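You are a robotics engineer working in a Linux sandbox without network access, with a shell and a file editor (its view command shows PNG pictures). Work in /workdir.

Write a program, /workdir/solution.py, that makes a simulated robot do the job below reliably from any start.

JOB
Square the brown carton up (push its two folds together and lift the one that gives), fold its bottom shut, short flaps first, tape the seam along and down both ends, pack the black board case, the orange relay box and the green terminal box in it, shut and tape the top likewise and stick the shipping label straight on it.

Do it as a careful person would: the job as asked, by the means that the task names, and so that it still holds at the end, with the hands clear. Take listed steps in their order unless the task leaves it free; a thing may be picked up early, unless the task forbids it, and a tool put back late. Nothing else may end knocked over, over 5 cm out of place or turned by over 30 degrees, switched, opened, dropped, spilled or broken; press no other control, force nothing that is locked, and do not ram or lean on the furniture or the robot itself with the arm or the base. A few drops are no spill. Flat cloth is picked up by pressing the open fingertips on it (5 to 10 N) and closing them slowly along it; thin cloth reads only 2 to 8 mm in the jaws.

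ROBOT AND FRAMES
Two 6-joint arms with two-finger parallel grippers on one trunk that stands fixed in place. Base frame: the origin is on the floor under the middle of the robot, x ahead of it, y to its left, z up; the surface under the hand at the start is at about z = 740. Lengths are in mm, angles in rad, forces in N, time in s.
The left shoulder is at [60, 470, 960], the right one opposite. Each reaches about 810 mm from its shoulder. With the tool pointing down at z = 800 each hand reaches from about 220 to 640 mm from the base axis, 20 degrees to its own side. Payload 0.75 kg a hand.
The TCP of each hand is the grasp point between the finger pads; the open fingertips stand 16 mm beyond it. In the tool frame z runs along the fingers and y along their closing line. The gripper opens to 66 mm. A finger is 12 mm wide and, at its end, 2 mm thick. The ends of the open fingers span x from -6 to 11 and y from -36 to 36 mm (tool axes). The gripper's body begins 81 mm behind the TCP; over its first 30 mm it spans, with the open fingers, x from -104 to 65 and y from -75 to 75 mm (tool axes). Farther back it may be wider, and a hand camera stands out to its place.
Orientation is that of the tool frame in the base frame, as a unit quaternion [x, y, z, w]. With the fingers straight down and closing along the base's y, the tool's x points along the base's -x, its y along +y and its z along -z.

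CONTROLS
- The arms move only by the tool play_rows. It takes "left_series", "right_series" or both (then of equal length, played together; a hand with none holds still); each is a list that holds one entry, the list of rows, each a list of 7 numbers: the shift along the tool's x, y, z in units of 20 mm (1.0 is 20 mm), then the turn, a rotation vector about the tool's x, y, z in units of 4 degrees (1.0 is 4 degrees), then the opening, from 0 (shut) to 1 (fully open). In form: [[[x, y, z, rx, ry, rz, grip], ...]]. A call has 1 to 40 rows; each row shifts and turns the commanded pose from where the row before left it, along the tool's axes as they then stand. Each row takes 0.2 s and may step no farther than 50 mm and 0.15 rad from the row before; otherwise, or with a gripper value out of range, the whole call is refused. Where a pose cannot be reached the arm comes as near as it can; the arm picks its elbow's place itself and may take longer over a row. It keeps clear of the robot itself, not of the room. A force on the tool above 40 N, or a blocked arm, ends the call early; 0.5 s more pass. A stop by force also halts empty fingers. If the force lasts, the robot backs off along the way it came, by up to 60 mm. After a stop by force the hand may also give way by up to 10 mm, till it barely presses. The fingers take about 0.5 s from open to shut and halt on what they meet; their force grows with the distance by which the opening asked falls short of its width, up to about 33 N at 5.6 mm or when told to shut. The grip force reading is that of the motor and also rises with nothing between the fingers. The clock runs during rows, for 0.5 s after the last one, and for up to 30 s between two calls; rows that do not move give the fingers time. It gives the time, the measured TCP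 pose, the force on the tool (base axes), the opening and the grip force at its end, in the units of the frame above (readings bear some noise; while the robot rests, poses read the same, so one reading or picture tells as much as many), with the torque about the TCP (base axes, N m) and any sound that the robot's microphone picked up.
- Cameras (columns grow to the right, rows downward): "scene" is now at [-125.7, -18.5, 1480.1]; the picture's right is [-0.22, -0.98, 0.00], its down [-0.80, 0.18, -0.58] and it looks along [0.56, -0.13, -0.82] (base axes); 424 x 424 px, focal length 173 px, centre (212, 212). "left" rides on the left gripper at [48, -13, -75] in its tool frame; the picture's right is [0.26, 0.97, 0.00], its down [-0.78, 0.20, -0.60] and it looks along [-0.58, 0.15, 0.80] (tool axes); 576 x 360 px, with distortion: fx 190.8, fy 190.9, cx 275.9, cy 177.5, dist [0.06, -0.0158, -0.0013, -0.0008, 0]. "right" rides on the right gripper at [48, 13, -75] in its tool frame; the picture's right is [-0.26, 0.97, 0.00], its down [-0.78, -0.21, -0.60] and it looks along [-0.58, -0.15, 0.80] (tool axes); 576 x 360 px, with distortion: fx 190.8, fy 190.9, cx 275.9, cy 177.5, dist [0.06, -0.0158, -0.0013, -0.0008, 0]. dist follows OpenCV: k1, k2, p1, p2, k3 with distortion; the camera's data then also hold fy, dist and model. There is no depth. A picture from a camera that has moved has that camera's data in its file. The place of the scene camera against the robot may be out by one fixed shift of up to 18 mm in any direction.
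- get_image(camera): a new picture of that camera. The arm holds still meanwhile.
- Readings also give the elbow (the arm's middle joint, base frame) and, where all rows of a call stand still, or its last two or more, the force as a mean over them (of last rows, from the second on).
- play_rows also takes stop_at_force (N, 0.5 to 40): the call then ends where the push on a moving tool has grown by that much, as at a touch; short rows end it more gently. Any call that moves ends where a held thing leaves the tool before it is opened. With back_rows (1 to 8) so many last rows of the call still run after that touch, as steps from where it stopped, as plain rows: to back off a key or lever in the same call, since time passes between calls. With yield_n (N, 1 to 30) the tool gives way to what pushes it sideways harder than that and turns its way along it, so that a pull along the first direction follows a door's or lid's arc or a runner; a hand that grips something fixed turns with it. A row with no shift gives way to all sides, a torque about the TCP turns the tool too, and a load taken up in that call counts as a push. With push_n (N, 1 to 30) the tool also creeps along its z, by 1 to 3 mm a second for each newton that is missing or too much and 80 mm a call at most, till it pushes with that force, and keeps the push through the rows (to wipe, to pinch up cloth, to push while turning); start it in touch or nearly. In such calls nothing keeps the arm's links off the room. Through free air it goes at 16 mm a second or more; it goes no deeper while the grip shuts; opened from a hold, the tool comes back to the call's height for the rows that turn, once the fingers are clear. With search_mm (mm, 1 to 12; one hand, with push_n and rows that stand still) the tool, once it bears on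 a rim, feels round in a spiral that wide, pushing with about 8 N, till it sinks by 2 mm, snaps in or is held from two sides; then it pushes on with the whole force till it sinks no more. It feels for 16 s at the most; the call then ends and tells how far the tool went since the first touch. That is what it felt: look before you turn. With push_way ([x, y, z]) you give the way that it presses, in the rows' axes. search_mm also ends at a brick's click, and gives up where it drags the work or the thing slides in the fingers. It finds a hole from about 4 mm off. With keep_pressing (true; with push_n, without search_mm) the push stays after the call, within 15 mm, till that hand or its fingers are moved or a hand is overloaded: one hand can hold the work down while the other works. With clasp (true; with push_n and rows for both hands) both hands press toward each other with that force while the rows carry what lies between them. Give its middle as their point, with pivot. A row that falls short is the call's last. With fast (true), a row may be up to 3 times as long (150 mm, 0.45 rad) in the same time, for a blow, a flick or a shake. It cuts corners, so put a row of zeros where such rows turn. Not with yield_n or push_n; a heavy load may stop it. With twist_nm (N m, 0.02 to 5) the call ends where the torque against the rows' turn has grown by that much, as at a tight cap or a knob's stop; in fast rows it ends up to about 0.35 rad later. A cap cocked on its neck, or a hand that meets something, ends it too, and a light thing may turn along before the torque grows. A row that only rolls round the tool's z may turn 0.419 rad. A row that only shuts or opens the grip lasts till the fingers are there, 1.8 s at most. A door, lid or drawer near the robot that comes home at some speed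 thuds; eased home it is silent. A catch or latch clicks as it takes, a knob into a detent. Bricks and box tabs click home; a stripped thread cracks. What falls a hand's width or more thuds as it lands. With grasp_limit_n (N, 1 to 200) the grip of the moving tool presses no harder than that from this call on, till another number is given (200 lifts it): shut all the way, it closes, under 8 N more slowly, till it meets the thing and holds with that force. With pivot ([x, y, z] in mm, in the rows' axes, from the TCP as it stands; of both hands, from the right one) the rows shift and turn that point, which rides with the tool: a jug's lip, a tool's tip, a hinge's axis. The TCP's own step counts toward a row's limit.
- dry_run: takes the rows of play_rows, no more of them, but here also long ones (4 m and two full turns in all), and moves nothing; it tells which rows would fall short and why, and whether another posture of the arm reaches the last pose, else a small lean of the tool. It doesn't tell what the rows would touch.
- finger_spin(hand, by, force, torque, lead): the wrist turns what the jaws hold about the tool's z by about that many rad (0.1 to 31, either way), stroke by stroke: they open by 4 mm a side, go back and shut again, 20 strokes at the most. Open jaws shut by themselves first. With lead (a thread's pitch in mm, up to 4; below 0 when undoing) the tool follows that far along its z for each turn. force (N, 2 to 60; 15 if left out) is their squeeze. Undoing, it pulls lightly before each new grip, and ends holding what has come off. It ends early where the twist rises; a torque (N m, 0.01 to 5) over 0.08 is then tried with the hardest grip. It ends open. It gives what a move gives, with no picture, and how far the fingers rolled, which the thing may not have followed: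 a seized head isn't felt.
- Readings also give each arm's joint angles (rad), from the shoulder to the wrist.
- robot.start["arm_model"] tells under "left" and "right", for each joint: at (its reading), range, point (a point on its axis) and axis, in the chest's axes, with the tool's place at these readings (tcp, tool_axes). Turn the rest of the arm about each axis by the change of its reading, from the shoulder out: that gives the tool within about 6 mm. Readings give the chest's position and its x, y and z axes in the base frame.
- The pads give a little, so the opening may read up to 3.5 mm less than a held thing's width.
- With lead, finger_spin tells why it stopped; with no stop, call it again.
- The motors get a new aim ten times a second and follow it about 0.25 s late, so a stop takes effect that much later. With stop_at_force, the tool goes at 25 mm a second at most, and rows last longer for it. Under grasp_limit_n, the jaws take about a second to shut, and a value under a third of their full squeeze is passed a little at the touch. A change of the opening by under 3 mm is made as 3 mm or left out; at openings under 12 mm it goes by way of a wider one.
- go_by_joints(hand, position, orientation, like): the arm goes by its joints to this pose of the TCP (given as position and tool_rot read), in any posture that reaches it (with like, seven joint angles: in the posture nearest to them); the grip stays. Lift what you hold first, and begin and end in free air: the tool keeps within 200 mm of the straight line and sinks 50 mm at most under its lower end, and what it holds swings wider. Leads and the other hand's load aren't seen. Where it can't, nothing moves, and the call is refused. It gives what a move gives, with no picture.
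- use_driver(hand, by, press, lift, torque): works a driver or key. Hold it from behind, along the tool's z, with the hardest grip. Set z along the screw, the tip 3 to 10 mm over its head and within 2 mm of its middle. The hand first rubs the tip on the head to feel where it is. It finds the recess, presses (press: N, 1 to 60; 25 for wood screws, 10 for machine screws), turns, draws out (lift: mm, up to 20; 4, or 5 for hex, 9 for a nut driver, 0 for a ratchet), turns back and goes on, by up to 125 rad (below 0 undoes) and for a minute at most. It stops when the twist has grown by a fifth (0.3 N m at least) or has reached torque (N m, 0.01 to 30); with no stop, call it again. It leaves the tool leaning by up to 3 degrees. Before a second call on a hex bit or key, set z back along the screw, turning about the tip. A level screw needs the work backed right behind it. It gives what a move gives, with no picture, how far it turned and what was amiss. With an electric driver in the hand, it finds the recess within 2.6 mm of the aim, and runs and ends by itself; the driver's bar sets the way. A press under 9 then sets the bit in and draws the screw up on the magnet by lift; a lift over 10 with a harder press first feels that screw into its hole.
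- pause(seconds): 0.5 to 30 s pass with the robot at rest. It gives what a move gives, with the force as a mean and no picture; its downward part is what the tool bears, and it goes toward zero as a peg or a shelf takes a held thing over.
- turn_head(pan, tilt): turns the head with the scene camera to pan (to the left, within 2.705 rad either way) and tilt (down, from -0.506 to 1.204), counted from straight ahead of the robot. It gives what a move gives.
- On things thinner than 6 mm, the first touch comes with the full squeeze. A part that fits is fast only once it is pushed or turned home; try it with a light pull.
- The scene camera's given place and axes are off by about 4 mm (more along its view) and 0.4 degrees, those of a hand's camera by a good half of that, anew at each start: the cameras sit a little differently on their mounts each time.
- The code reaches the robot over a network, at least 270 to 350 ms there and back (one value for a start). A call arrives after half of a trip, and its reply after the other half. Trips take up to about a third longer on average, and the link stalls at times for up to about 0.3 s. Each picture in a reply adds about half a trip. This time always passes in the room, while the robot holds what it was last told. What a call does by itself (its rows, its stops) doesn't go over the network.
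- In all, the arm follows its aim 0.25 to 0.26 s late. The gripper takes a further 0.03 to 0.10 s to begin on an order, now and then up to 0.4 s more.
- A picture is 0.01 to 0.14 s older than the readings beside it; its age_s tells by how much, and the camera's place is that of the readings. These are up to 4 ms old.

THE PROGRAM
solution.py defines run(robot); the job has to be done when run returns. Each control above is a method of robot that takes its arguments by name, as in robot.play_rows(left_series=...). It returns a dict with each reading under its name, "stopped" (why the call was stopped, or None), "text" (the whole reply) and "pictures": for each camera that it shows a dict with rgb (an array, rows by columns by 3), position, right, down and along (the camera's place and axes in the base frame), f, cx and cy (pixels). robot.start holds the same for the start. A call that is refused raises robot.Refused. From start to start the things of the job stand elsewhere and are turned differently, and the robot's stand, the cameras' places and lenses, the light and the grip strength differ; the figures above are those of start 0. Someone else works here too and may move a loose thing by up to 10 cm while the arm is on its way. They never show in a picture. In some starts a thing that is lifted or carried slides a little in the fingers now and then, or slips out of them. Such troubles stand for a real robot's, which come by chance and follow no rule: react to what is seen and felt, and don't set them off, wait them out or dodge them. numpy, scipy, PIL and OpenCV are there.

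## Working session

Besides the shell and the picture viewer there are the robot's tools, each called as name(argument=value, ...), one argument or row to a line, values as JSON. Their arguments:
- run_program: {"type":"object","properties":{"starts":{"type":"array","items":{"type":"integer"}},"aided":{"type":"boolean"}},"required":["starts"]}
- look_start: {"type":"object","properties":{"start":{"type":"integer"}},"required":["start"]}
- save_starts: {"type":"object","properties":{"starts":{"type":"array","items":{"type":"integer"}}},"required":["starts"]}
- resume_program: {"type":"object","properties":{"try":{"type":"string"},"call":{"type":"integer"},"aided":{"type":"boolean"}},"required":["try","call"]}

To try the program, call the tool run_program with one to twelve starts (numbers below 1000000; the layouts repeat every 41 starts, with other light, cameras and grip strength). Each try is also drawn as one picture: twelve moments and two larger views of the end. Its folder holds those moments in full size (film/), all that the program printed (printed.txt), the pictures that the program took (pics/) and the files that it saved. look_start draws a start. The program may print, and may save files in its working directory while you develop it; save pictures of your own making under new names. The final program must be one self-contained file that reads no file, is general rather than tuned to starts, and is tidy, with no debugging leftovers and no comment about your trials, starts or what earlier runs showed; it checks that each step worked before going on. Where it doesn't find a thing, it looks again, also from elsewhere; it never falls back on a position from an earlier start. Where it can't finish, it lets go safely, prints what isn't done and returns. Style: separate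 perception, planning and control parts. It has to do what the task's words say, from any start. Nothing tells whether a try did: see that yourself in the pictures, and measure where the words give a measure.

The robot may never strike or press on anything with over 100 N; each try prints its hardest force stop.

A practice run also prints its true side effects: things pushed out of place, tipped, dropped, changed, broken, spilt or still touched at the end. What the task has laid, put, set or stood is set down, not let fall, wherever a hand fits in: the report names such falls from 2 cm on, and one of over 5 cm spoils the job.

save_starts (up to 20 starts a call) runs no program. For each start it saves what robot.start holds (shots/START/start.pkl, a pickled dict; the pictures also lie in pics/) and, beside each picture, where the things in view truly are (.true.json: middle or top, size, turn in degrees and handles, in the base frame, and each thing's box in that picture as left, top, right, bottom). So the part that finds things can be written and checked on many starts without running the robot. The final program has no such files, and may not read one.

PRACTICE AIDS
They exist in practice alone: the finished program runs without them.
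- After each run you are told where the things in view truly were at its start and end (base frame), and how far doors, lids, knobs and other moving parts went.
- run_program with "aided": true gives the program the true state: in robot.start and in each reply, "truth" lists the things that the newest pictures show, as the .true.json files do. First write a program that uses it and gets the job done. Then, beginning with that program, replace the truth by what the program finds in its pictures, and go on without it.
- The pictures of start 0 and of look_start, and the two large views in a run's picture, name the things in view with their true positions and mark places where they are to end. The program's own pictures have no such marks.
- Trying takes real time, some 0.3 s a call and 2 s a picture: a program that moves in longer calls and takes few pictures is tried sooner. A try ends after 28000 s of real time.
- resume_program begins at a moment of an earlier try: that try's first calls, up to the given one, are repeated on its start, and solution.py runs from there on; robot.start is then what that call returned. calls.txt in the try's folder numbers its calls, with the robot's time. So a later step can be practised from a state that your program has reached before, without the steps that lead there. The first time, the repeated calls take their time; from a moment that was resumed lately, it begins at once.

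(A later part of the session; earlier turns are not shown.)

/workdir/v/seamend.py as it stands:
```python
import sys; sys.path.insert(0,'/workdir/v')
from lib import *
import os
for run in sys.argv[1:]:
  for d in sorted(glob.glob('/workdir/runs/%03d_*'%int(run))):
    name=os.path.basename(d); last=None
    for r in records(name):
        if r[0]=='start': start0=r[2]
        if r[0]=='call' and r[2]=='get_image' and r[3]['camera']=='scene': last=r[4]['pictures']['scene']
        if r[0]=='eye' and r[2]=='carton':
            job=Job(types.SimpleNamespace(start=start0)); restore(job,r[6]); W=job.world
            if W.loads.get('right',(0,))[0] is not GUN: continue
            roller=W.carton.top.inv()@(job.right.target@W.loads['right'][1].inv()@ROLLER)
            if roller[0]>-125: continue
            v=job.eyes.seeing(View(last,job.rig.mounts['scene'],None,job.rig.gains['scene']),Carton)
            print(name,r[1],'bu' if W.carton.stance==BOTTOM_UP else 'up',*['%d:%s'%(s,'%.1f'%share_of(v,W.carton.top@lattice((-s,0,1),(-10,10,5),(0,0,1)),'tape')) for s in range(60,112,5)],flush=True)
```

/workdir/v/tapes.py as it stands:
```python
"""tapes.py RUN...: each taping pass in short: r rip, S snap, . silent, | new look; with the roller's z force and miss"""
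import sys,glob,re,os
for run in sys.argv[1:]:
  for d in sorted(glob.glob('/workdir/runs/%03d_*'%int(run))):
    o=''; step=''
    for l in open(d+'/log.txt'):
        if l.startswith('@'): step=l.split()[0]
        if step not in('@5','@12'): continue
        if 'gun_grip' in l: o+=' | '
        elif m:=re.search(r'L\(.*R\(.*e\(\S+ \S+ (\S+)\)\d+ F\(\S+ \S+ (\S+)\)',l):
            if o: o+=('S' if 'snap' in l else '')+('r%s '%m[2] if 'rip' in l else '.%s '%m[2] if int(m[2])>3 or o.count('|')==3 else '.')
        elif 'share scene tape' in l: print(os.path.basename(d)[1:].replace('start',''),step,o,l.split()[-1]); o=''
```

run_program(
  starts=[15,25,13,38,3,19,20,26,27,31,36,14],
  aided=true,
)

```text
start 15: the program ran to its end; ended at 1755 s after 723 calls; force stops 0; side effects: none; picture: runs/079_start15/film.png
truly, at the start (base frame, mm): brown carton middle [430.0, -183.0, 742.0], turned -73.0 degrees; black board case middle [333.0, 225.0, 753.0], turned -151.0 degrees; brown carton inside top [390.0, -195.0, 818.0], turned -73.0 degrees; orange relay box middle [302.0, 67.0, 757.0], turned 87.0 degrees; green terminal box middle [392.0, 106.0, 755.0], turned -35.0 degrees; shipping label middle [517.0, 113.0, 815.0], turned -59.0 degrees; brown carton back wall middle [475.0, -326.0, 751.0], turned to 178.0 degrees (shut 90.0, open 0.0); brown carton back bottom flap middle [392.0, -351.0, 751.0], turned to 0.0 degrees (shut 90.0, open 0.0); label feeder middle [540.0, 126.0, 777.0], turned -59.0 degrees; brown carton back top flap middle [557.0, -300.0, 751.0], turned to 0.0 degrees (shut 90.0, open 0.0); brown carton front bottom flap middle [348.0, -208.0, 742.0], turned to 0.0 degrees (shut 90.0, open 0.0); brown carton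 left wall middle [420.0, -149.0, 748.0], turned to 2.0 degrees (shut 90.0, open 0.0); brown carton left bottom flap middle [341.0, -173.0, 748.0], turned to 0.0 degrees (shut 90.0, open 0.0); brown carton front top flap middle [513.0, -157.0, 742.0], turned to 0.0 degrees (shut 90.0, open 0.0); brown carton left top flap middle [499.0, -125.0, 748.0], turned to 0.0 degrees (shut 90.0, open 0.0); blue tape gun middle [469.0, -539.0, 769.0], turned 19.0 degrees
truly, at the end (base frame, mm): brown carton middle [448.0, -135.0, 790.0], turned -65.0 degrees; shipping label middle [402.0, -157.0, 840.0], turned -155.0 degrees
truly, parts that move: brown carton back wall turns from 90 (shut) to 0 (open) degrees: 178 at the start, 45 to 178 on the way, 90.2 at the end; brown carton back bottom flap turns from 90 (shut) to 0 (open) degrees: 0 at the start, -2.2 to 90.3 on the way, 90 at the end; brown carton back top flap turns from 90 (shut) to 0 (open) degrees: 0 at the start, -67.7 to 90.3 on the way, 89.8 at the end; brown carton front bottom flap turns from 90 (shut) to 0 (open) degrees: 0 at the start, -1 to 90.3 on the way, 90 at the end; brown carton left wall turns from 90 (shut) to 0 (open) degrees: 2 at the start, 2 to 135 on the way, 89.8 at the end; brown carton left bottom flap turns from 90 (shut) to 0 (open) degrees: 0 at the start, 0 to 97.3 on the way, 89.7 at the end; brown carton front top flap turns from 90 (shut) to 0 (open) degrees: 0 at the start, -7 to 90.3 on the way, 90.3 at the end; brown carton left top flap turns from 90 (shut) to 0 (open) degrees: 0 at the start, 0 to 101.3 on the way, 90 at the end

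start 25: the program ran to its end; ended at 2174 s after 892 calls; force stops 0; side effects: none; picture: runs/079_start25/film.png
truly, at the start (base frame, mm): brown carton middle [459.0, -297.0, 742.0], turned -67.0 degrees; black board case middle [490.0, 24.0, 753.0], turned 70.0 degrees; brown carton inside top [420.0, -314.0, 818.0], turned -67.0 degrees; orange relay box middle [333.0, 54.0, 757.0], turned 15.0 degrees; green terminal box middle [463.0, -97.0, 755.0], turned -17.0 degrees; shipping label middle [602.0, -21.0, 815.0], turned -73.0 degrees; brown carton left bottom flap middle [369.0, -297.0, 748.0], turned to 0.0 degrees (shut 90.0, open 0.0); brown carton front bottom flap middle [379.0, -331.0, 742.0], turned to 0.0 degrees (shut 90.0, open 0.0); brown carton back bottom flap middle [438.0, -469.0, 751.0], turned to 0.0 degrees (shut 90.0, open 0.0); brown carton left wall middle [445.0, -265.0, 748.0], turned to 2.0 degrees (shut 90.0, open 0.0); label feeder middle [627.0, -13.0, 777.0], turned -73.0 degrees; brown carton back wall middle [517.0, -435.0, 751.0], turned to 178.0 degrees (shut 90.0, open 0.0); brown carton left top flap middle [521.0, -233.0, 748.0], turned to 0.0 degrees (shut 90.0, open 0.0); brown carton front top flap middle [538.0, -264.0, 742.0], turned to 0.0 degrees (shut 90.0, open 0.0); brown carton back top flap middle [597.0, -402.0, 751.0], turned to 0.0 degrees (shut 90.0, open 0.0); blue tape gun middle [478.0, -637.0, 769.0], turned -10.0 degrees
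truly, at the end (base frame, mm): brown carton middle [482.0, -174.0, 790.0], turned -43.0 degrees; shipping label middle [451.0, -209.0, 840.0], turned -133.0 degrees
truly, parts that move: brown carton left bottom flap turns from 90 (shut) to 0 (open) degrees: 0 at the start, 0 to 98.9 on the way, 89.7 at the end; brown carton front bottom flap turns from 90 (shut) to 0 (open) degrees: 0 at the start, -1.5 to 90.3 on the way, 90 at the end; brown carton back bottom flap turns from 90 (shut) to 0 (open) degrees: 0 at the start, -1.6 to 90.3 on the way, 90 at the end; brown carton left wall turns from 90 (shut) to 0 (open) degrees: 2 at the start, 2 to 135 on the way, 89.7 at the end; brown carton back wall turns from 90 (shut) to 0 (open) degrees: 178 at the start, 45 to 178 on the way, 90.3 at the end; brown carton left top flap turns from 90 (shut) to 0 (open) degrees: 0 at the start, 0 to 90 on the way, 90 at the end; brown carton front top flap turns from 90 (shut) to 0 (open) degrees: 0 at the start, -6.3 to 90.3 on the way, 90.3 at the end; brown carton back top flap turns from 90 (shut) to 0 (open) degrees: 0 at the start, -67.6 to 90.3 on the way, 89.7 at the end

start 13: the program ran to its end; ended at 2210 s after 931 calls; force stops 0; side effects: none; picture: runs/079_start13/film.png
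truly, at the start (base frame, mm): brown carton middle [455.0, -192.0, 742.0], turned -88.0 degrees; black board case middle [354.0, 124.0, 753.0], turned 17.0 degrees; brown carton inside top [413.0, -193.0, 818.0], turned -88.0 degrees; orange relay box middle [362.0, -22.0, 757.0], turned -5.0 degrees; green terminal box middle [499.0, -11.0, 755.0], turned -92.0 degrees; shipping label middle [609.0, 25.0, 815.0], turned -79.0 degrees; brown carton back bottom flap middle [373.0, -344.0, 751.0], turned to 0.0 degrees (shut 90.0, open 0.0); brown carton back wall middle [460.0, -341.0, 751.0], turned to 178.0 degrees (shut 90.0, open 0.0); brown carton front bottom flap middle [369.0, -194.0, 742.0], turned to 0.0 degrees (shut 90.0, open 0.0); brown carton back top flap middle [546.0, -339.0, 751.0], turned to 0.0 degrees (shut 90.0, open 0.0); brown carton left bottom flap middle [372.0, -159.0, 748.0], turned to 0.0 degrees (shut 90.0, open 0.0); brown carton left wall middle [454.0, -156.0, 748.0], turned to 2.0 degrees (shut 90.0, open 0.0); brown carton front top flap middle [541.0, -189.0, 742.0], turned to 0.0 degrees (shut 90.0, open 0.0); brown carton left top flap middle [536.0, -154.0, 748.0], turned to 0.0 degrees (shut 90.0, open 0.0); label feeder middle [634.0, 30.0, 777.0], turned -79.0 degrees; carton leaflet middle [822.0, -341.0, 873.0], turned -94.0 degrees
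truly, at the end (base frame, mm): brown carton middle [458.0, -143.0, 790.0], turned -55.0 degrees; shipping label middle [420.0, -170.0, 840.0], turned -146.0 degrees
truly, parts that move: brown carton back bottom flap turns from 90 (shut) to 0 (open) degrees: 0 at the start, -5.3 to 90.3 on the way, 90 at the end; brown carton back wall turns from 90 (shut) to 0 (open) degrees: 178 at the start, 45 to 178 on the way, 90.6 at the end; brown carton front bottom flap turns from 90 (shut) to 0 (open) degrees: 0 at the start, -7.6 to 90.3 on the way, 90 at the end; brown carton back top flap turns from 90 (shut) to 0 (open) degrees: 0 at the start, -69.6 to 90.3 on the way, 89.7 at the end; brown carton left bottom flap turns from 90 (shut) to 0 (open) degrees: 0 at the start, 0 to 90 on the way, 89.7 at the end; brown carton left wall turns from 90 (shut) to 0 (open) degrees: 2 at the start, 2 to 135 on the way, 89.4 at the end; brown carton front top flap turns from 90 (shut) to 0 (open) degrees: 0 at the start, -7.3 to 90.3 on the way, 90.3 at the end; brown carton left top flap turns from 90 (shut) to 0 (open) degrees: 0 at the start, 0 to 90 on the way, 90 at the end

start 38: the program ran to its end; ended at 2058 s after 860 calls; force stops 0; side effects: none; picture: runs/079_start38/film.png
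truly, at the start (base frame, mm): black board case middle [443.0, 112.0, 753.0], turned 59.0 degrees; brown carton inside top [497.0, -194.0, 818.0], turned -116.0 degrees; orange relay box middle [341.0, -101.0, 757.0], turned 104.0 degrees; green terminal box middle [654.0, 182.0, 755.0], turned 92.0 degrees; shipping label middle [613.0, 31.0, 815.0], turned -72.0 degrees; brown carton back wall middle [470.0, -347.0, 751.0], turned to 178.0 degrees (shut 90.0, open 0.0); brown carton back bottom flap middle [392.0, -310.0, 751.0], turned to 0.0 degrees (shut 90.0, open 0.0); brown carton right bottom flap middle [380.0, -343.0, 744.0], turned to -0.0 degrees (shut 90.0, open 0.0); brown carton back top flap middle [548.0, -385.0, 751.0], turned to 0.0 degrees (shut 90.0, open 0.0); brown carton front bottom flap middle [457.0, -175.0, 742.0], turned to 0.0 degrees (shut 90.0, open 0.0); brown carton left wall middle [550.0, -181.0, 748.0], turned to 2.0 degrees (shut 90.0, open 0.0); brown carton front top flap middle [613.0, -250.0, 742.0], turned to 0.0 degrees (shut 90.0, open 0.0); brown carton left bottom flap middle [476.0, -145.0, 748.0], turned to 0.0 degrees (shut 90.0, open 0.0); blue tape gun middle [482.0, -577.0, 769.0], turned 16.0 degrees; brown carton left top flap middle [625.0, -217.0, 748.0], turned to 0.0 degrees (shut 90.0, open 0.0); label feeder middle [638.0, 39.0, 777.0], turned -72.0 degrees
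truly, at the end (base frame, mm): brown carton middle [508.0, -235.0, 790.0], turned -61.0 degrees; shipping label middle [470.0, -256.0, 840.0], turned -151.0 degrees
truly, parts that move: brown carton back wall turns from 90 (shut) to 0 (open) degrees: 178 at the start, 45 to 178 on the way, 90.2 at the end; brown carton back bottom flap turns from 90 (shut) to 0 (open) degrees: 0 at the start, -4 to 90.3 on the way, 90 at the end; brown carton right bottom flap turns from 90 (shut) to 0 (open) degrees: -0 at the start, -0 to 100.2 on the way, 89.7 at the end; brown carton back top flap turns from 90 (shut) to 0 (open) degrees: 0 at the start, -69.8 to 90.3 on the way, 89.9 at the end; brown carton front bottom flap turns from 90 (shut) to 0 (open) degrees: 0 at the start, -8.2 to 90.3 on the way, 90 at the end; brown carton left wall turns from 90 (shut) to 0 (open) degrees: 2 at the start, 2 to 135.1 on the way, 89.8 at the end; brown carton front top flap turns from 90 (shut) to 0 (open) degrees: 0 at the start, -6.7 to 90.3 on the way, 90.2 at the end; brown carton left bottom flap turns from 90 (shut) to 0 (open) degrees: 0 at the start, 0 to 90 on the way, 89.7 at the end

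start 3: the program ran to its end; ended at 993 s after 394 calls; force stops 0; side effects: none; picture: runs/079_start3/film.png
truly, at the start (base frame, mm): brown carton middle [343.0, -222.0, 742.0], turned -80.0 degrees; black board case middle [340.0, 75.0, 753.0], turned -82.0 degrees; brown carton inside top [301.0, -229.0, 818.0], turned -80.0 degrees; orange relay box middle [442.0, 131.0, 757.0], turned -170.0 degrees; green terminal box middle [300.0, -47.0, 755.0], turned 121.0 degrees; shipping label middle [463.0, -10.0, 815.0], turned -75.0 degrees; brown carton back wall middle [370.0, -369.0, 751.0], turned to 178.0 degrees (shut 90.0, open 0.0); brown carton back top flap middle [455.0, -354.0, 751.0], turned to 0.0 degrees (shut 90.0, open 0.0); brown carton back bottom flap middle [285.0, -385.0, 751.0], turned to 0.0 degrees (shut 90.0, open 0.0); label feeder middle [488.0, -3.0, 777.0], turned -75.0 degrees; blue tape gun middle [476.0, -656.0, 769.0], turned 9.0 degrees; carton leaflet middle [683.0, -328.0, 873.0], turned -87.0 degrees; brown carton front top flap middle [428.0, -206.0, 742.0], turned to 0.0 degrees (shut 90.0, open 0.0); brown carton left wall middle [337.0, -187.0, 748.0], turned to 2.0 degrees (shut 90.0, open 0.0); brown carton left top flap middle [418.0, -172.0, 748.0], turned to 0.0 degrees (shut 90.0, open 0.0); brown carton front bottom flap middle [258.0, -237.0, 742.0], turned to 0.0 degrees (shut 90.0, open 0.0)
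truly, at the end (base frame, mm): brown carton middle [258.0, -200.0, 864.0], turned -72.0 degrees; black board case middle [338.0, 116.0, 753.0], turned -61.0 degrees; brown carton inside top [331.0, -176.0, 906.0], turned -72.0 degrees; orange relay box middle [442.0, 131.0, 757.0], turned -170.0 degrees; green terminal box middle [538.0, 133.0, 755.0], turned 180.0 degrees; shipping label middle [463.0, -10.0, 815.0], turned -75.0 degrees
truly, parts that move: brown carton back wall turns from 90 (shut) to 0 (open) degrees: 178 at the start, 45 to 178 on the way, 92.3 at the end; brown carton back top flap turns from 90 (shut) to 0 (open) degrees: 0 at the start, -0.4 to 2.4 on the way, 0.9 at the end; brown carton back bottom flap turns from 90 (shut) to 0 (open) degrees: 0 at the start, -1.6 to 90.3 on the way, 90.3 at the end; brown carton front top flap turns from 90 (shut) to 0 (open) degrees: 0 at the start, -1.1 to 1.9 on the way, 0.2 at the end; brown carton left wall turns from 90 (shut) to 0 (open) degrees: 2 at the start, 2 to 135.1 on the way, 87.7 at the end; brown carton left top flap turns from 90 (shut) to 0 (open) degrees: 0 at the start, 0 to 0 on the way, 0 at the end; brown carton front bottom flap turns from 90 (shut) to 0 (open) degrees: 0 at the start, -1.1 to 90.3 on the way, 90.2 at the end; brown carton left bottom flap turns from 90 (shut) to 0 (open) degrees: 0 at the start, -0.1 to 102.4 on the way, 90 at the end

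start 19: the program ran to its end; ended at 1580 s after 659 calls; force stops 4, the hardest at 40 N; side effects: none; picture: runs/079_start19/film.png
truly, at the start (base frame, mm): black board case middle [364.0, 158.0, 753.0], turned -99.0 degrees; brown carton inside top [472.0, -198.0, 818.0], turned -94.0 degrees; orange relay box middle [331.0, -16.0, 757.0], turned -43.0 degrees; green terminal box middle [493.0, -19.0, 755.0], turned 78.0 degrees; shipping label middle [533.0, 107.0, 815.0], turned -62.0 degrees; brown carton back bottom flap middle [418.0, -345.0, 751.0], turned to 0.0 degrees (shut 90.0, open 0.0); brown carton back wall middle [504.0, -351.0, 751.0], turned to 178.0 degrees (shut 90.0, open 0.0); brown carton front bottom flap middle [427.0, -195.0, 742.0], turned to 0.0 degrees (shut 90.0, open 0.0); brown carton left bottom flap middle [434.0, -161.0, 748.0], turned to 0.0 degrees (shut 90.0, open 0.0); brown carton back top flap middle [590.0, -356.0, 751.0], turned to 0.0 degrees (shut 90.0, open 0.0); brown carton left wall middle [516.0, -166.0, 748.0], turned to 2.0 degrees (shut 90.0, open 0.0); brown carton front top flap middle [600.0, -207.0, 742.0], turned to 0.0 degrees (shut 90.0, open 0.0); brown carton left top flap middle [598.0, -171.0, 748.0], turned to 0.0 degrees (shut 90.0, open 0.0); blue tape gun middle [476.0, -628.0, 769.0], turned 13.0 degrees; label feeder middle [556.0, 120.0, 777.0], turned -62.0 degrees; carton leaflet middle [760.0, -196.0, 873.0], turned -93.0 degrees
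truly, at the end (base frame, mm): brown carton middle [468.0, -275.0, 790.0], turned -110.0 degrees; black board case middle [419.0, -188.0, 760.0], turned -20.0 degrees; orange relay box middle [353.0, -311.0, 764.0], turned -21.0 degrees; green terminal box middle [309.0, -412.0, 755.0], turned 91.0 degrees; shipping label middle [533.0, 107.0, 815.0], turned -62.0 degrees; brown carton right top flap middle [357.0, -357.0, 872.0], turned to 0.9 degrees (shut 90.0, open 0.0)
truly, parts that move: brown carton back bottom flap turns from 90 (shut) to 0 (open) degrees: 0 at the start, -2.5 to 90.3 on the way, 89.9 at the end; brown carton back wall turns from 90 (shut) to 0 (open) degrees: 178 at the start, 45 to 178 on the way, 92.2 at the end; brown carton front bottom flap turns from 90 (shut) to 0 (open) degrees: 0 at the start, -0.2 to 90.3 on the way, 89.9 at the end; brown carton left bottom flap turns from 90 (shut) to 0 (open) degrees: 0 at the start, 0 to 98.9 on the way, 89.7 at the end; brown carton back top flap turns from 90 (shut) to 0 (open) degrees: 0 at the start, -62.8 to 1.3 on the way, -30.2 at the end; brown carton left wall turns from 90 (shut) to 0 (open) degrees: 2 at the start, 2 to 135 on the way, 87.8 at the end; brown carton front top flap turns from 90 (shut) to 0 (open) degrees: 0 at the start, -3.1 to 2.8 on the way, 1.2 at the end; brown carton left top flap turns from 90 (shut) to 0 (open) degrees: 0 at the start, 0 to 0 on the way, -0 at the end

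start 20: the program ran to its end; ended at 1835 s after 774 calls; force stops 0; side effects: none; picture: runs/079_start20/film.png
truly, at the start (base frame, mm): black board case middle [425.0, 204.0, 753.0], turned -90.0 degrees; brown carton inside top [413.0, -192.0, 818.0], turned 23.0 degrees; orange relay box middle [309.0, 61.0, 757.0], turned -161.0 degrees; green terminal box middle [422.0, 57.0, 755.0], turned 154.0 degrees; shipping label middle [522.0, 130.0, 815.0], turned -83.0 degrees; label feeder middle [548.0, 133.0, 777.0], turned -83.0 degrees; brown carton front top flap middle [362.0, -74.0, 742.0], turned to 0.0 degrees (shut 90.0, open 0.0); brown carton left top flap middle [332.0, -92.0, 748.0], turned to 0.0 degrees (shut 90.0, open 0.0); brown carton back top flap middle [500.0, -15.0, 751.0], turned to 0.0 degrees (shut 90.0, open 0.0); brown carton left wall middle [364.0, -167.0, 748.0], turned to 2.0 degrees (shut 90.0, open 0.0); brown carton back wall middle [534.0, -94.0, 751.0], turned to 178.0 degrees (shut 90.0, open 0.0); brown carton left bottom flap middle [397.0, -243.0, 748.0], turned to 0.0 degrees (shut 90.0, open 0.0); brown carton front bottom flap middle [431.0, -233.0, 742.0], turned to 0.0 degrees (shut 90.0, open 0.0); brown carton back bottom flap middle [568.0, -173.0, 751.0], turned to 0.0 degrees (shut 90.0, open 0.0)
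truly, at the end (base frame, mm): brown carton middle [471.0, -131.0, 790.0], turned -59.0 degrees; shipping label middle [433.0, -150.0, 840.0], turned -148.0 degrees
truly, parts that move: brown carton front top flap turns from 90 (shut) to 0 (open) degrees: 0 at the start, -6.7 to 90.3 on the way, 90.3 at the end; brown carton left top flap turns from 90 (shut) to 0 (open) degrees: 0 at the start, 0 to 100.4 on the way, 90 at the end; brown carton back top flap turns from 90 (shut) to 0 (open) degrees: 0 at the start, -66.3 to 90.3 on the way, 89.7 at the end; brown carton left wall turns from 90 (shut) to 0 (open) degrees: 2 at the start, 2 to 135 on the way, 89.9 at the end; brown carton back wall turns from 90 (shut) to 0 (open) degrees: 178 at the start, 45 to 178 on the way, 90.1 at the end; brown carton left bottom flap turns from 90 (shut) to 0 (open) degrees: 0 at the start, 0 to 98.1 on the way, 89.7 at the end; brown carton front bottom flap turns from 90 (shut) to 0 (open) degrees: 0 at the start, -1.5 to 90.3 on the way, 90 at the end; brown carton back bottom flap turns from 90 (shut) to 0 (open) degrees: 0 at the start, -2.4 to 90.3 on the way, 90 at the end

start 26: the program ran to its end; ended at 1691 s after 717 calls; force stops 0; side effects: none; picture: runs/079_start26/film.png
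truly, at the start (base frame, mm): brown carton middle [423.0, -123.0, 742.0], turned -99.0 degrees; black board case middle [348.0, 216.0, 753.0], turned -8.0 degrees; brown carton inside top [381.0, -117.0, 818.0], turned -99.0 degrees; orange relay box middle [337.0, 68.0, 757.0], turned -66.0 degrees; green terminal box middle [440.0, 73.0, 755.0], turned 142.0 degrees; shipping label middle [535.0, 110.0, 815.0], turned -90.0 degrees; brown carton back bottom flap middle [314.0, -258.0, 751.0], turned to 0.0 degrees (shut 90.0, open 0.0); brown carton back wall middle [399.0, -271.0, 751.0], turned to 178.0 degrees (shut 90.0, open 0.0); brown carton front bottom flap middle [337.0, -110.0, 742.0], turned to 0.0 degrees (shut 90.0, open 0.0); brown carton left bottom flap middle [347.0, -75.0, 748.0], turned to 0.0 degrees (shut 90.0, open 0.0); brown carton left wall middle [428.0, -88.0, 748.0], turned to 2.0 degrees (shut 90.0, open 0.0); brown carton back top flap middle [484.0, -285.0, 751.0], turned to 0.0 degrees (shut 90.0, open 0.0); label feeder middle [561.0, 110.0, 777.0], turned -90.0 degrees; brown carton front top flap middle [508.0, -137.0, 742.0], turned to 0.0 degrees (shut 90.0, open 0.0); brown carton left top flap middle [510.0, -102.0, 748.0], turned to 0.0 degrees (shut 90.0, open 0.0); blue tape gun middle [449.0, -533.0, 769.0], turned 5.0 degrees
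truly, at the end (base frame, mm): brown carton middle [446.0, -130.0, 790.0], turned -62.0 degrees; shipping label middle [405.0, -151.0, 840.0], turned -152.0 degrees
truly, parts that move: brown carton back bottom flap turns from 90 (shut) to 0 (open) degrees: 0 at the start, -1.8 to 90.3 on the way, 90 at the end; brown carton back wall turns from 90 (shut) to 0 (open) degrees: 178 at the start, 45 to 178 on the way, 90.4 at the end; brown carton front bottom flap turns from 90 (shut) to 0 (open) degrees: 0 at the start, -0.6 to 90.3 on the way, 90 at the end; brown carton left bottom flap turns from 90 (shut) to 0 (open) degrees: 0 at the start, 0 to 99.9 on the way, 89.7 at the end; brown carton left wall turns from 90 (shut) to 0 (open) degrees: 2 at the start, 2 to 135 on the way, 89.6 at the end; brown carton back top flap turns from 90 (shut) to 0 (open) degrees: 0 at the start, -67.2 to 90.3 on the way, 89.7 at the end; brown carton front top flap turns from 90 (shut) to 0 (open) degrees: 0 at the start, -6.2 to 90.3 on the way, 90.3 at the end; brown carton left top flap turns from 90 (shut) to 0 (open) degrees: 0 at the start, 0 to 90 on the way, 90 at the end

start 27: the program ran to its end; ended at 1454 s after 635 calls; force stops 0; side effects: none; picture: runs/079_start27/film.png
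truly, at the start (base frame, mm): black board case middle [583.0, 114.0, 753.0], turned 123.0 degrees; brown carton inside top [536.0, -256.0, 818.0], turned -94.0 degrees; orange relay box middle [406.0, -81.0, 757.0], turned -23.0 degrees; green terminal box middle [365.0, 28.0, 755.0], turned -50.0 degrees; shipping label middle [537.0, -31.0, 815.0], turned -97.0 degrees; brown carton back bottom flap middle [480.0, -402.0, 751.0], turned to 0.0 degrees (shut 90.0, open 0.0); brown carton back wall middle [566.0, -408.0, 751.0], turned to 178.0 degrees (shut 90.0, open 0.0); brown carton front bottom flap middle [492.0, -252.0, 742.0], turned to 0.0 degrees (shut 90.0, open 0.0); brown carton left bottom flap middle [498.0, -218.0, 748.0], turned to 0.0 degrees (shut 90.0, open 0.0); brown carton back top flap middle [652.0, -415.0, 751.0], turned to 0.0 degrees (shut 90.0, open 0.0); brown carton left wall middle [580.0, -224.0, 748.0], turned to 2.0 degrees (shut 90.0, open 0.0); blue tape gun middle [530.0, -625.0, 769.0], turned 13.0 degrees; brown carton front top flap middle [664.0, -265.0, 742.0], turned to 0.0 degrees (shut 90.0, open 0.0); brown carton left top flap middle [662.0, -230.0, 748.0], turned to 0.0 degrees (shut 90.0, open 0.0); label feeder middle [563.0, -34.0, 777.0], turned -97.0 degrees
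truly, at the end (base frame, mm): brown carton middle [462.0, -283.0, 790.0], turned -111.0 degrees; black board case middle [583.0, 114.0, 753.0], turned 123.0 degrees; orange relay box middle [448.0, 47.0, 757.0], turned -90.0 degrees; green terminal box middle [365.0, 28.0, 755.0], turned -50.0 degrees; shipping label middle [537.0, -31.0, 815.0], turned -97.0 degrees; brown carton right top flap middle [350.0, -364.0, 873.0], turned to 0.1 degrees (shut 90.0, open 0.0)
truly, parts that move: brown carton back bottom flap turns from 90 (shut) to 0 (open) degrees: 0 at the start, -3.4 to 90.3 on the way, 89.8 at the end; brown carton back wall turns from 90 (shut) to 0 (open) degrees: 178 at the start, 45 to 178 on the way, 92.4 at the end; brown carton front bottom flap turns from 90 (shut) to 0 (open) degrees: 0 at the start, -1.5 to 90.3 on the way, 89.9 at the end; brown carton left bottom flap turns from 90 (shut) to 0 (open) degrees: 0 at the start, -0.5 to 99.7 on the way, 89.7 at the end; brown carton back top flap turns from 90 (shut) to 0 (open) degrees: 0 at the start, -66.5 to 1.9 on the way, -32.2 at the end; brown carton left wall turns from 90 (shut) to 0 (open) degrees: 2 at the start, 2 to 135 on the way, 87.6 at the end; brown carton front top flap turns from 90 (shut) to 0 (open) degrees: 0 at the start, -1.2 to 2 on the way, 1.4 at the end; brown carton left top flap turns from 90 (shut) to 0 (open) degrees: 0 at the start, 0 to 0 on the way, 0 at the end

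start 31: the program ran to its end; ended at 1716 s after 717 calls; force stops 0; side effects: none; picture: runs/079_start31/film.png
truly, at the start (base frame, mm): brown carton middle [417.0, -162.0, 742.0], turned -104.0 degrees; black board case middle [440.0, 148.0, 753.0], turned -93.0 degrees; brown carton inside top [376.0, -152.0, 818.0], turned -104.0 degrees; orange relay box middle [288.0, 67.0, 757.0], turned 84.0 degrees; green terminal box middle [432.0, 30.0, 755.0], turned 177.0 degrees; shipping label middle [556.0, 116.0, 815.0], turned -129.0 degrees; brown carton back top flap middle [464.0, -329.0, 751.0], turned to 0.0 degrees (shut 90.0, open 0.0); brown carton back wall middle [380.0, -307.0, 751.0], turned to 178.0 degrees (shut 90.0, open 0.0); brown carton front top flap middle [501.0, -183.0, 742.0], turned to 0.0 degrees (shut 90.0, open 0.0); brown carton back bottom flap middle [297.0, -286.0, 751.0], turned to 0.0 degrees (shut 90.0, open 0.0); carton leaflet middle [694.0, -220.0, 873.0], turned -87.0 degrees; brown carton left bottom flap middle [346.0, -108.0, 748.0], turned to 0.0 degrees (shut 90.0, open 0.0); brown carton left top flap middle [505.0, -148.0, 748.0], turned to 0.0 degrees (shut 90.0, open 0.0); label feeder middle [577.0, 100.0, 777.0], turned -129.0 degrees; brown carton left wall middle [426.0, -128.0, 748.0], turned to 2.0 degrees (shut 90.0, open 0.0); brown carton front bottom flap middle [333.0, -141.0, 742.0], turned to 0.0 degrees (shut 90.0, open 0.0)
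truly, at the end (base frame, mm): shipping label middle [403.0, -165.0, 840.0], turned -155.0 degrees
truly, parts that move: brown carton back top flap turns from 90 (shut) to 0 (open) degrees: 0 at the start, -72.3 to 90.3 on the way, 89.7 at the end; brown carton back wall turns from 90 (shut) to 0 (open) degrees: 178 at the start, 45 to 178 on the way, 90.7 at the end; brown carton front top flap turns from 90 (shut) to 0 (open) degrees: 0 at the start, -7.9 to 90.3 on the way, 90.3 at the end; brown carton back bottom flap turns from 90 (shut) to 0 (open) degrees: 0 at the start, -1.7 to 90.3 on the way, 90 at the end; brown carton left bottom flap turns from 90 (shut) to 0 (open) degrees: 0 at the start, 0 to 98.2 on the way, 89.7 at the end; brown carton left top flap turns from 90 (shut) to 0 (open) degrees: 0 at the start, 0 to 99.2 on the way, 90 at the end; brown carton left wall turns from 90 (shut) to 0 (open) degrees: 2 at the start, 2 to 135.1 on the way, 89.3 at the end; brown carton front bottom flap turns from 90 (shut) to 0 (open) degrees: 0 at the start, -1.3 to 90.3 on the way, 90 at the end

start 36: the program ran to its end; ended at 2265 s after 926 calls; force stops 0; side effects: none; picture: runs/079_start36/film.png
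truly, at the start (base frame, mm): black board case middle [405.0, 178.0, 753.0], turned -167.0 degrees; brown carton inside top [433.0, -185.0, 818.0], turned -90.0 degrees; orange relay box middle [328.0, -24.0, 757.0], turned 179.0 degrees; green terminal box middle [450.0, 63.0, 755.0], turned -177.0 degrees; shipping label middle [585.0, 60.0, 815.0], turned -90.0 degrees; brown carton front bottom flap middle [389.0, -185.0, 742.0], turned to 0.0 degrees (shut 90.0, open 0.0); brown carton left bottom flap middle [393.0, -150.0, 748.0], turned to 0.0 degrees (shut 90.0, open 0.0); brown carton back bottom flap middle [389.0, -335.0, 751.0], turned to 0.0 degrees (shut 90.0, open 0.0); brown carton left wall middle [475.0, -150.0, 748.0], turned to 2.0 degrees (shut 90.0, open 0.0); brown carton back wall middle [475.0, -335.0, 751.0], turned to 178.0 degrees (shut 90.0, open 0.0); brown carton left top flap middle [557.0, -150.0, 748.0], turned to 0.0 degrees (shut 90.0, open 0.0); brown carton front top flap middle [561.0, -185.0, 742.0], turned to 0.0 degrees (shut 90.0, open 0.0); brown carton back top flap middle [561.0, -335.0, 751.0], turned to 0.0 degrees (shut 90.0, open 0.0); label feeder middle [611.0, 60.0, 777.0], turned -90.0 degrees; blue tape gun middle [499.0, -583.0, 769.0], turned 5.0 degrees
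truly, at the end (base frame, mm): brown carton middle [449.0, -135.0, 790.0], turned -62.0 degrees; shipping label middle [406.0, -156.0, 840.0], turned -152.0 degrees
truly, parts that move: brown carton front bottom flap turns from 90 (shut) to 0 (open) degrees: 0 at the start, -0.3 to 90.3 on the way, 90 at the end; brown carton left bottom flap turns from 90 (shut) to 0 (open) degrees: 0 at the start, 0 to 97.5 on the way, 89.7 at the end; brown carton back bottom flap turns from 90 (shut) to 0 (open) degrees: 0 at the start, -1.9 to 90.3 on the way, 90 at the end; brown carton left wall turns from 90 (shut) to 0 (open) degrees: 2 at the start, 2 to 135 on the way, 89.4 at the end; brown carton back wall turns from 90 (shut) to 0 (open) degrees: 178 at the start, 45 to 178 on the way, 90.6 at the end; brown carton left top flap turns from 90 (shut) to 0 (open) degrees: 0 at the start, 0 to 99.3 on the way, 90 at the end; brown carton front top flap turns from 90 (shut) to 0 (open) degrees: 0 at the start, -6.7 to 90.3 on the way, 90.3 at the end; brown carton back top flap turns from 90 (shut) to 0 (open) degrees: 0 at the start, -68.9 to 90.3 on the way, 90 at the end

start 14: the program ran to its end; ended at 2321 s after 948 calls; force stops 0; side effects: none; picture: runs/079_start14/film.png
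truly, at the start (base frame, mm): black board case middle [382.0, 118.0, 753.0], turned 82.0 degrees; brown carton inside top [386.0, -294.0, 818.0], turned 13.0 degrees; orange relay box middle [350.0, -17.0, 757.0], turned 111.0 degrees; green terminal box middle [442.0, -47.0, 755.0], turned -7.0 degrees; shipping label middle [562.0, 90.0, 815.0], turned -106.0 degrees; brown carton left bottom flap middle [361.0, -341.0, 748.0], turned to 0.0 degrees (shut 90.0, open 0.0); brown carton front bottom flap middle [396.0, -337.0, 742.0], turned to 0.0 degrees (shut 90.0, open 0.0); brown carton left wall middle [342.0, -261.0, 748.0], turned to 2.0 degrees (shut 90.0, open 0.0); brown carton front top flap middle [356.0, -169.0, 742.0], turned to 0.0 degrees (shut 90.0, open 0.0); label feeder middle [587.0, 83.0, 777.0], turned -106.0 degrees; brown carton left top flap middle [323.0, -181.0, 748.0], turned to 0.0 degrees (shut 90.0, open 0.0); blue tape gun middle [454.0, -507.0, 769.0], turned 6.0 degrees; brown carton back top flap middle [502.0, -134.0, 751.0], turned to 0.0 degrees (shut 90.0, open 0.0); brown carton back bottom flap middle [542.0, -302.0, 751.0], turned to 0.0 degrees (shut 90.0, open 0.0); brown carton back wall middle [522.0, -218.0, 751.0], turned to 178.0 degrees (shut 90.0, open 0.0); carton leaflet middle [763.0, -314.0, 873.0], turned -99.0 degrees
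truly, at the end (base frame, mm): brown carton middle [462.0, -141.0, 790.0], turned -59.0 degrees; shipping label middle [423.0, -169.0, 840.0], turned -149.0 degrees
truly, parts that move: brown carton left bottom flap turns from 90 (shut) to 0 (open) degrees: 0 at the start, 0 to 98.9 on the way, 89.7 at the end; brown carton front bottom flap turns from 90 (shut) to 0 (open) degrees: 0 at the start, -0.9 to 90.3 on the way, 90 at the end; brown carton left wall turns from 90 (shut) to 0 (open) degrees: 2 at the start, 2 to 135.1 on the way, 89.4 at the end; brown carton front top flap turns from 90 (shut) to 0 (open) degrees: 0 at the start, -5.6 to 90.3 on the way, 90.3 at the end; brown carton left top flap turns from 90 (shut) to 0 (open) degrees: 0 at the start, 0 to 90 on the way, 90 at the end; brown carton back top flap turns from 90 (shut) to 0 (open) degrees: 0 at the start, -75.3 to 90.3 on the way, 89.9 at the end; brown carton back bottom flap turns from 90 (shut) to 0 (open) degrees: 0 at the start, -1.6 to 90.3 on the way, 90 at the end; brown carton back wall turns from 90 (shut) to 0 (open) degrees: 178 at the start, 45 to 178 on the way, 90.6 at the end
```

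```bash
cd /workdir; ./tr 79; python3 v/tapes.py 79 | awk '{print $1,$2,$NF}' | tr '\n' ';'
```

```text
3 FAIL 993 s @6#318,339,363,386 it was out of reach [turn_over]
13 OK 2209 s @4#173 the left hand is held up [fold_left_flap < shut]
14 OK 2320 s @2#181 the carton does not give [push_folds < square_up]; @2#205 a fingertip has missed its fold [push_folds < square_up]
15 OK 1754 s @2#101 stopped in row 4 (left hand): the held thing left th
19 FAIL 1580 s @10#605,621 stopped in row 7 (right hand): the force on the tool [pick_box < pack]; @10#638 stopped in row 6 (right hand): the force on the tool [pick_box < pack]; @10#654 stopped in row 7 (right hand): the force on the tool [pick_box < pack]
20 OK 1834 s 
25 OK 2172 s 
26 OK 1690 s 
27 FAIL 1453 s @2#172,275 the flat carton does not come to its place [drag < square_up]; @8#613,619,625,631 there is no good place for the black board case [move_box < pack]
31 OK 1715 s 
36 OK 2264 s @12#613 the right fingers read 28 mm instead of 22 mm [roll < make_stroke < lay_str]
38 OK 2056 s @4#193,229 the left hand is held up [fold_left_flap < shut]
79_13 @5 1.0;79_13 @12 0.57;79_13 @12 0.76;79_14 @5 0.86;79_14 @5 1.0;79_14 @12 1.0;79_15 @5 1.0;79_15 @12 1.0;79_19 @5 0.76;79_19 @5 0.76;79_20 @5 1.0;79_20 @12 1.0;79_25 @5 1.0;79_25 @12 0.86;79_25 @12 1.0;79_26 @5 1.0;79_26 @12 1.0;79_27 @5 1.0;79_3 @5 1.0;79_31 @5 1.0;79_31 @12 1.0;79_36 @5 1.0;79_36 @12 0.67;79_36 @12 0.86;79_38 @5 1.0;79_38 @12 1.0;
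```

```bash
cd /workdir && python3 v/tapes.py 79 | cut -d'|' -f1,4- ; python3 v/seamend.py 79 | sed 's/1\.0/#/g; s/0\.0/-/g; s/nan/?/g' | grep -e "-"
```

```text
79_13 @5  | .-10 Sr8 r6 r6 r6 r3 r5 r5 r4 .7 .-5 .-2  | .r-5 r-2 .S.. 1.0
79_13 @12  | .-13 Sr11 r8 r2 r6 r10 .9 .8 S.6 .0 .-7  | .r15 .18 .16 .15 .10 .14 S.. | .r-9 .Sr0 Sr-9 . 0.57
79_13 @12  | .-12 Sr10 r5 r2 r2 r8 r7 .7 .5 .7 .-2 S.-1  | .r-8 Sr-2 r2 S.. 0.76
79_14 @5  | .-11 Sr10 r7 r1 r3 r4 r4 .2 .4 .4 .-4 .-1  | .Sr-7 r1 r-5 S.. 0.86
79_14 @5  | .-11 Sr8 r7 r3 r4 r6 r3 r4 r3 .5 .-5 .-2  | .r-5 r-4 r-6 S.. 1.0
79_14 @12  | .-13 Sr8 r7 r-1 r5 r5 r6 r9 r3 .7 .-3 .-1  | .r-8 r2 Sr2 Sr-8 . 1.0
79_15 @5  | .-8 Sr9 r6 r2 r9 r7 r7 r6 r5 .6 .-4 .-2  | .r-8 .r1 S.. 1.0
79_15 @12  | .-13 Sr10 r8 r7 r7 r6 r6 r6 r7 .8 .-3 .-0  | .r-8 r-2 Sr-9 S.. 1.0
79_19 @5  | .-12 Sr6 r7 r5 r8 r6 r6 .8 .7 .-0 S.-4 .-2  | .r-9 r0 .S.. 0.76
79_19 @5  | .-13 r6 r7 r2 r8 r5 .4 .5 .6 .7 S.-6  | .r11 r10 .7 .8 .8 .9 S.. | .r-8 r2 r2 S.. 0.76
79_20 @5  | .-10 Sr9 r7 r8 r3 r5 r4 r4 r6 .0 .-4 .-2  | .r-7 r-2 r-8 S.. 1.0
79_20 @12  | .-13 Sr10 r10 r5 r3 r8 r9 r9 r9 r9 .-2 .0  | .r-8 r1 Sr2 S.. 1.0
79_25 @5  | .-7 Sr8 r9 r2 r6 r7 r5 r6 r5 .4 .-5 .-2  | .r-8 r2 r-1 S.. 1.0
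79_25 @12  | .-14 Sr10 r8 r2 r5 r7 r7 r4 .6 .5 .-2 .1  | .Sr-9 r1 Sr1 Sr-8 . 0.86
79_25 @12  | .-14 Sr8 r8 r1 r6 r8 r7 r5 r6 .8 .-2 .-0  | .r-10 r2 Sr1 S.. 1.0
79_26 @5  | .-11 Sr10 r7 r9 r8 r4 r5 r5 r5 .8 .-6 .-2  | .r-6 r-1 r-7 S.. 1.0
79_26 @12  | .-13 Sr7 r9 r7 r2 r7 r6 r8 r5 .8 .-2 .1  | .r-8 r1 Sr0 S.. 1.0
79_27 @5  | .-12 Sr11 r8 r2 r2 r6 r5 r5 r5 .0 .-4 .-2  | .r-7 r1 r0 S.. 1.0
79_3 @5  | .-10 r11 r6 r2 r1 r1 r2 r6 r4 .6 .-5 .-3  | .r-7 r-7 .S.. 1.0
79_31 @5  | .-11 Sr10 r5 r2 r6 r6 r5 r6 r6 .5 .-5 .-2  | .r-7 .r-7 S.. 1.0
79_31 @12  | .-13 Sr10 r8 r11 r5 r8 r6 r7 r6 .9 .-2 .1  | .r-8 r4 Sr-1 S.. 1.0
79_36 @5  | .-12 Sr7 r4 r9 r4 r6 r7 r5 r7 .8 .-3 .-2  | .r-8 r2 .S.. 1.0
79_36 @12  | .-15 Sr-0 r2 .1 .-1 .2 .2  | .r14 r7 r3 .. | .r2 r3 Sr3 .. | .Sr8 r7 r9 r7 r9 .7 .6 .6 .8 . | .r13 r10 .7 .7 .11 S... | .r-10 r1 Sr2 S.. 0.67
79_36 @12  | .-13 Sr9 r9 r8 r2 r4 .7 .6 .5 .7 .-9  | .r9 r9 r7 r10 .10 .10 .. | .Sr-9 r1 Sr2 S.. 0.86
79_38 @5  | .-11 Sr7 r5 r10 r2 r7 r5 r4 r4 .6 .-4 .-2  | .r-6 r-6 .S.. 1.0
79_38 @12  | .-12 Sr7 r7 r10 r7 r8 .10 r8 r12 .12 .-2 .0  | .r-9 r-2 Sr-9 S.. 1.0
079_start13 714 up 60:- 65:- 70:- 75:- 80:- 85:- 90:- 95:? 100:? 105:? 110:?
079_start13 820 up 60:- 65:- 70:- 75:- 80:- 85:- 90:- 95:- 100:- 105:? 110:?
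079_start14 391 bu 60:# 65:# 70:# 75:0.6 80:- 85:- 90:- 95:- 100:? 105:? 110:?
079_start19 285 bu 60:- 65:- 70:- 75:- 80:- 85:- 90:- 95:- 100:? 105:? 110:?
079_start19 407 bu 60:- 65:- 70:- 75:- 80:- 85:- 90:? 95:? 100:? 105:? 110:?
079_start25 658 up 60:# 65:# 70:# 75:- 80:- 85:- 90:- 95:- 100:? 105:? 110:?
079_start36 717 up 60:- 65:- 70:- 75:- 80:- 85:- 90:- 95:? 100:? 105:? 110:?
079_start36 835 up 60:# 65:# 70:# 75:0.6 80:- 85:- 90:- 95:? 100:? 105:? 110:?
```

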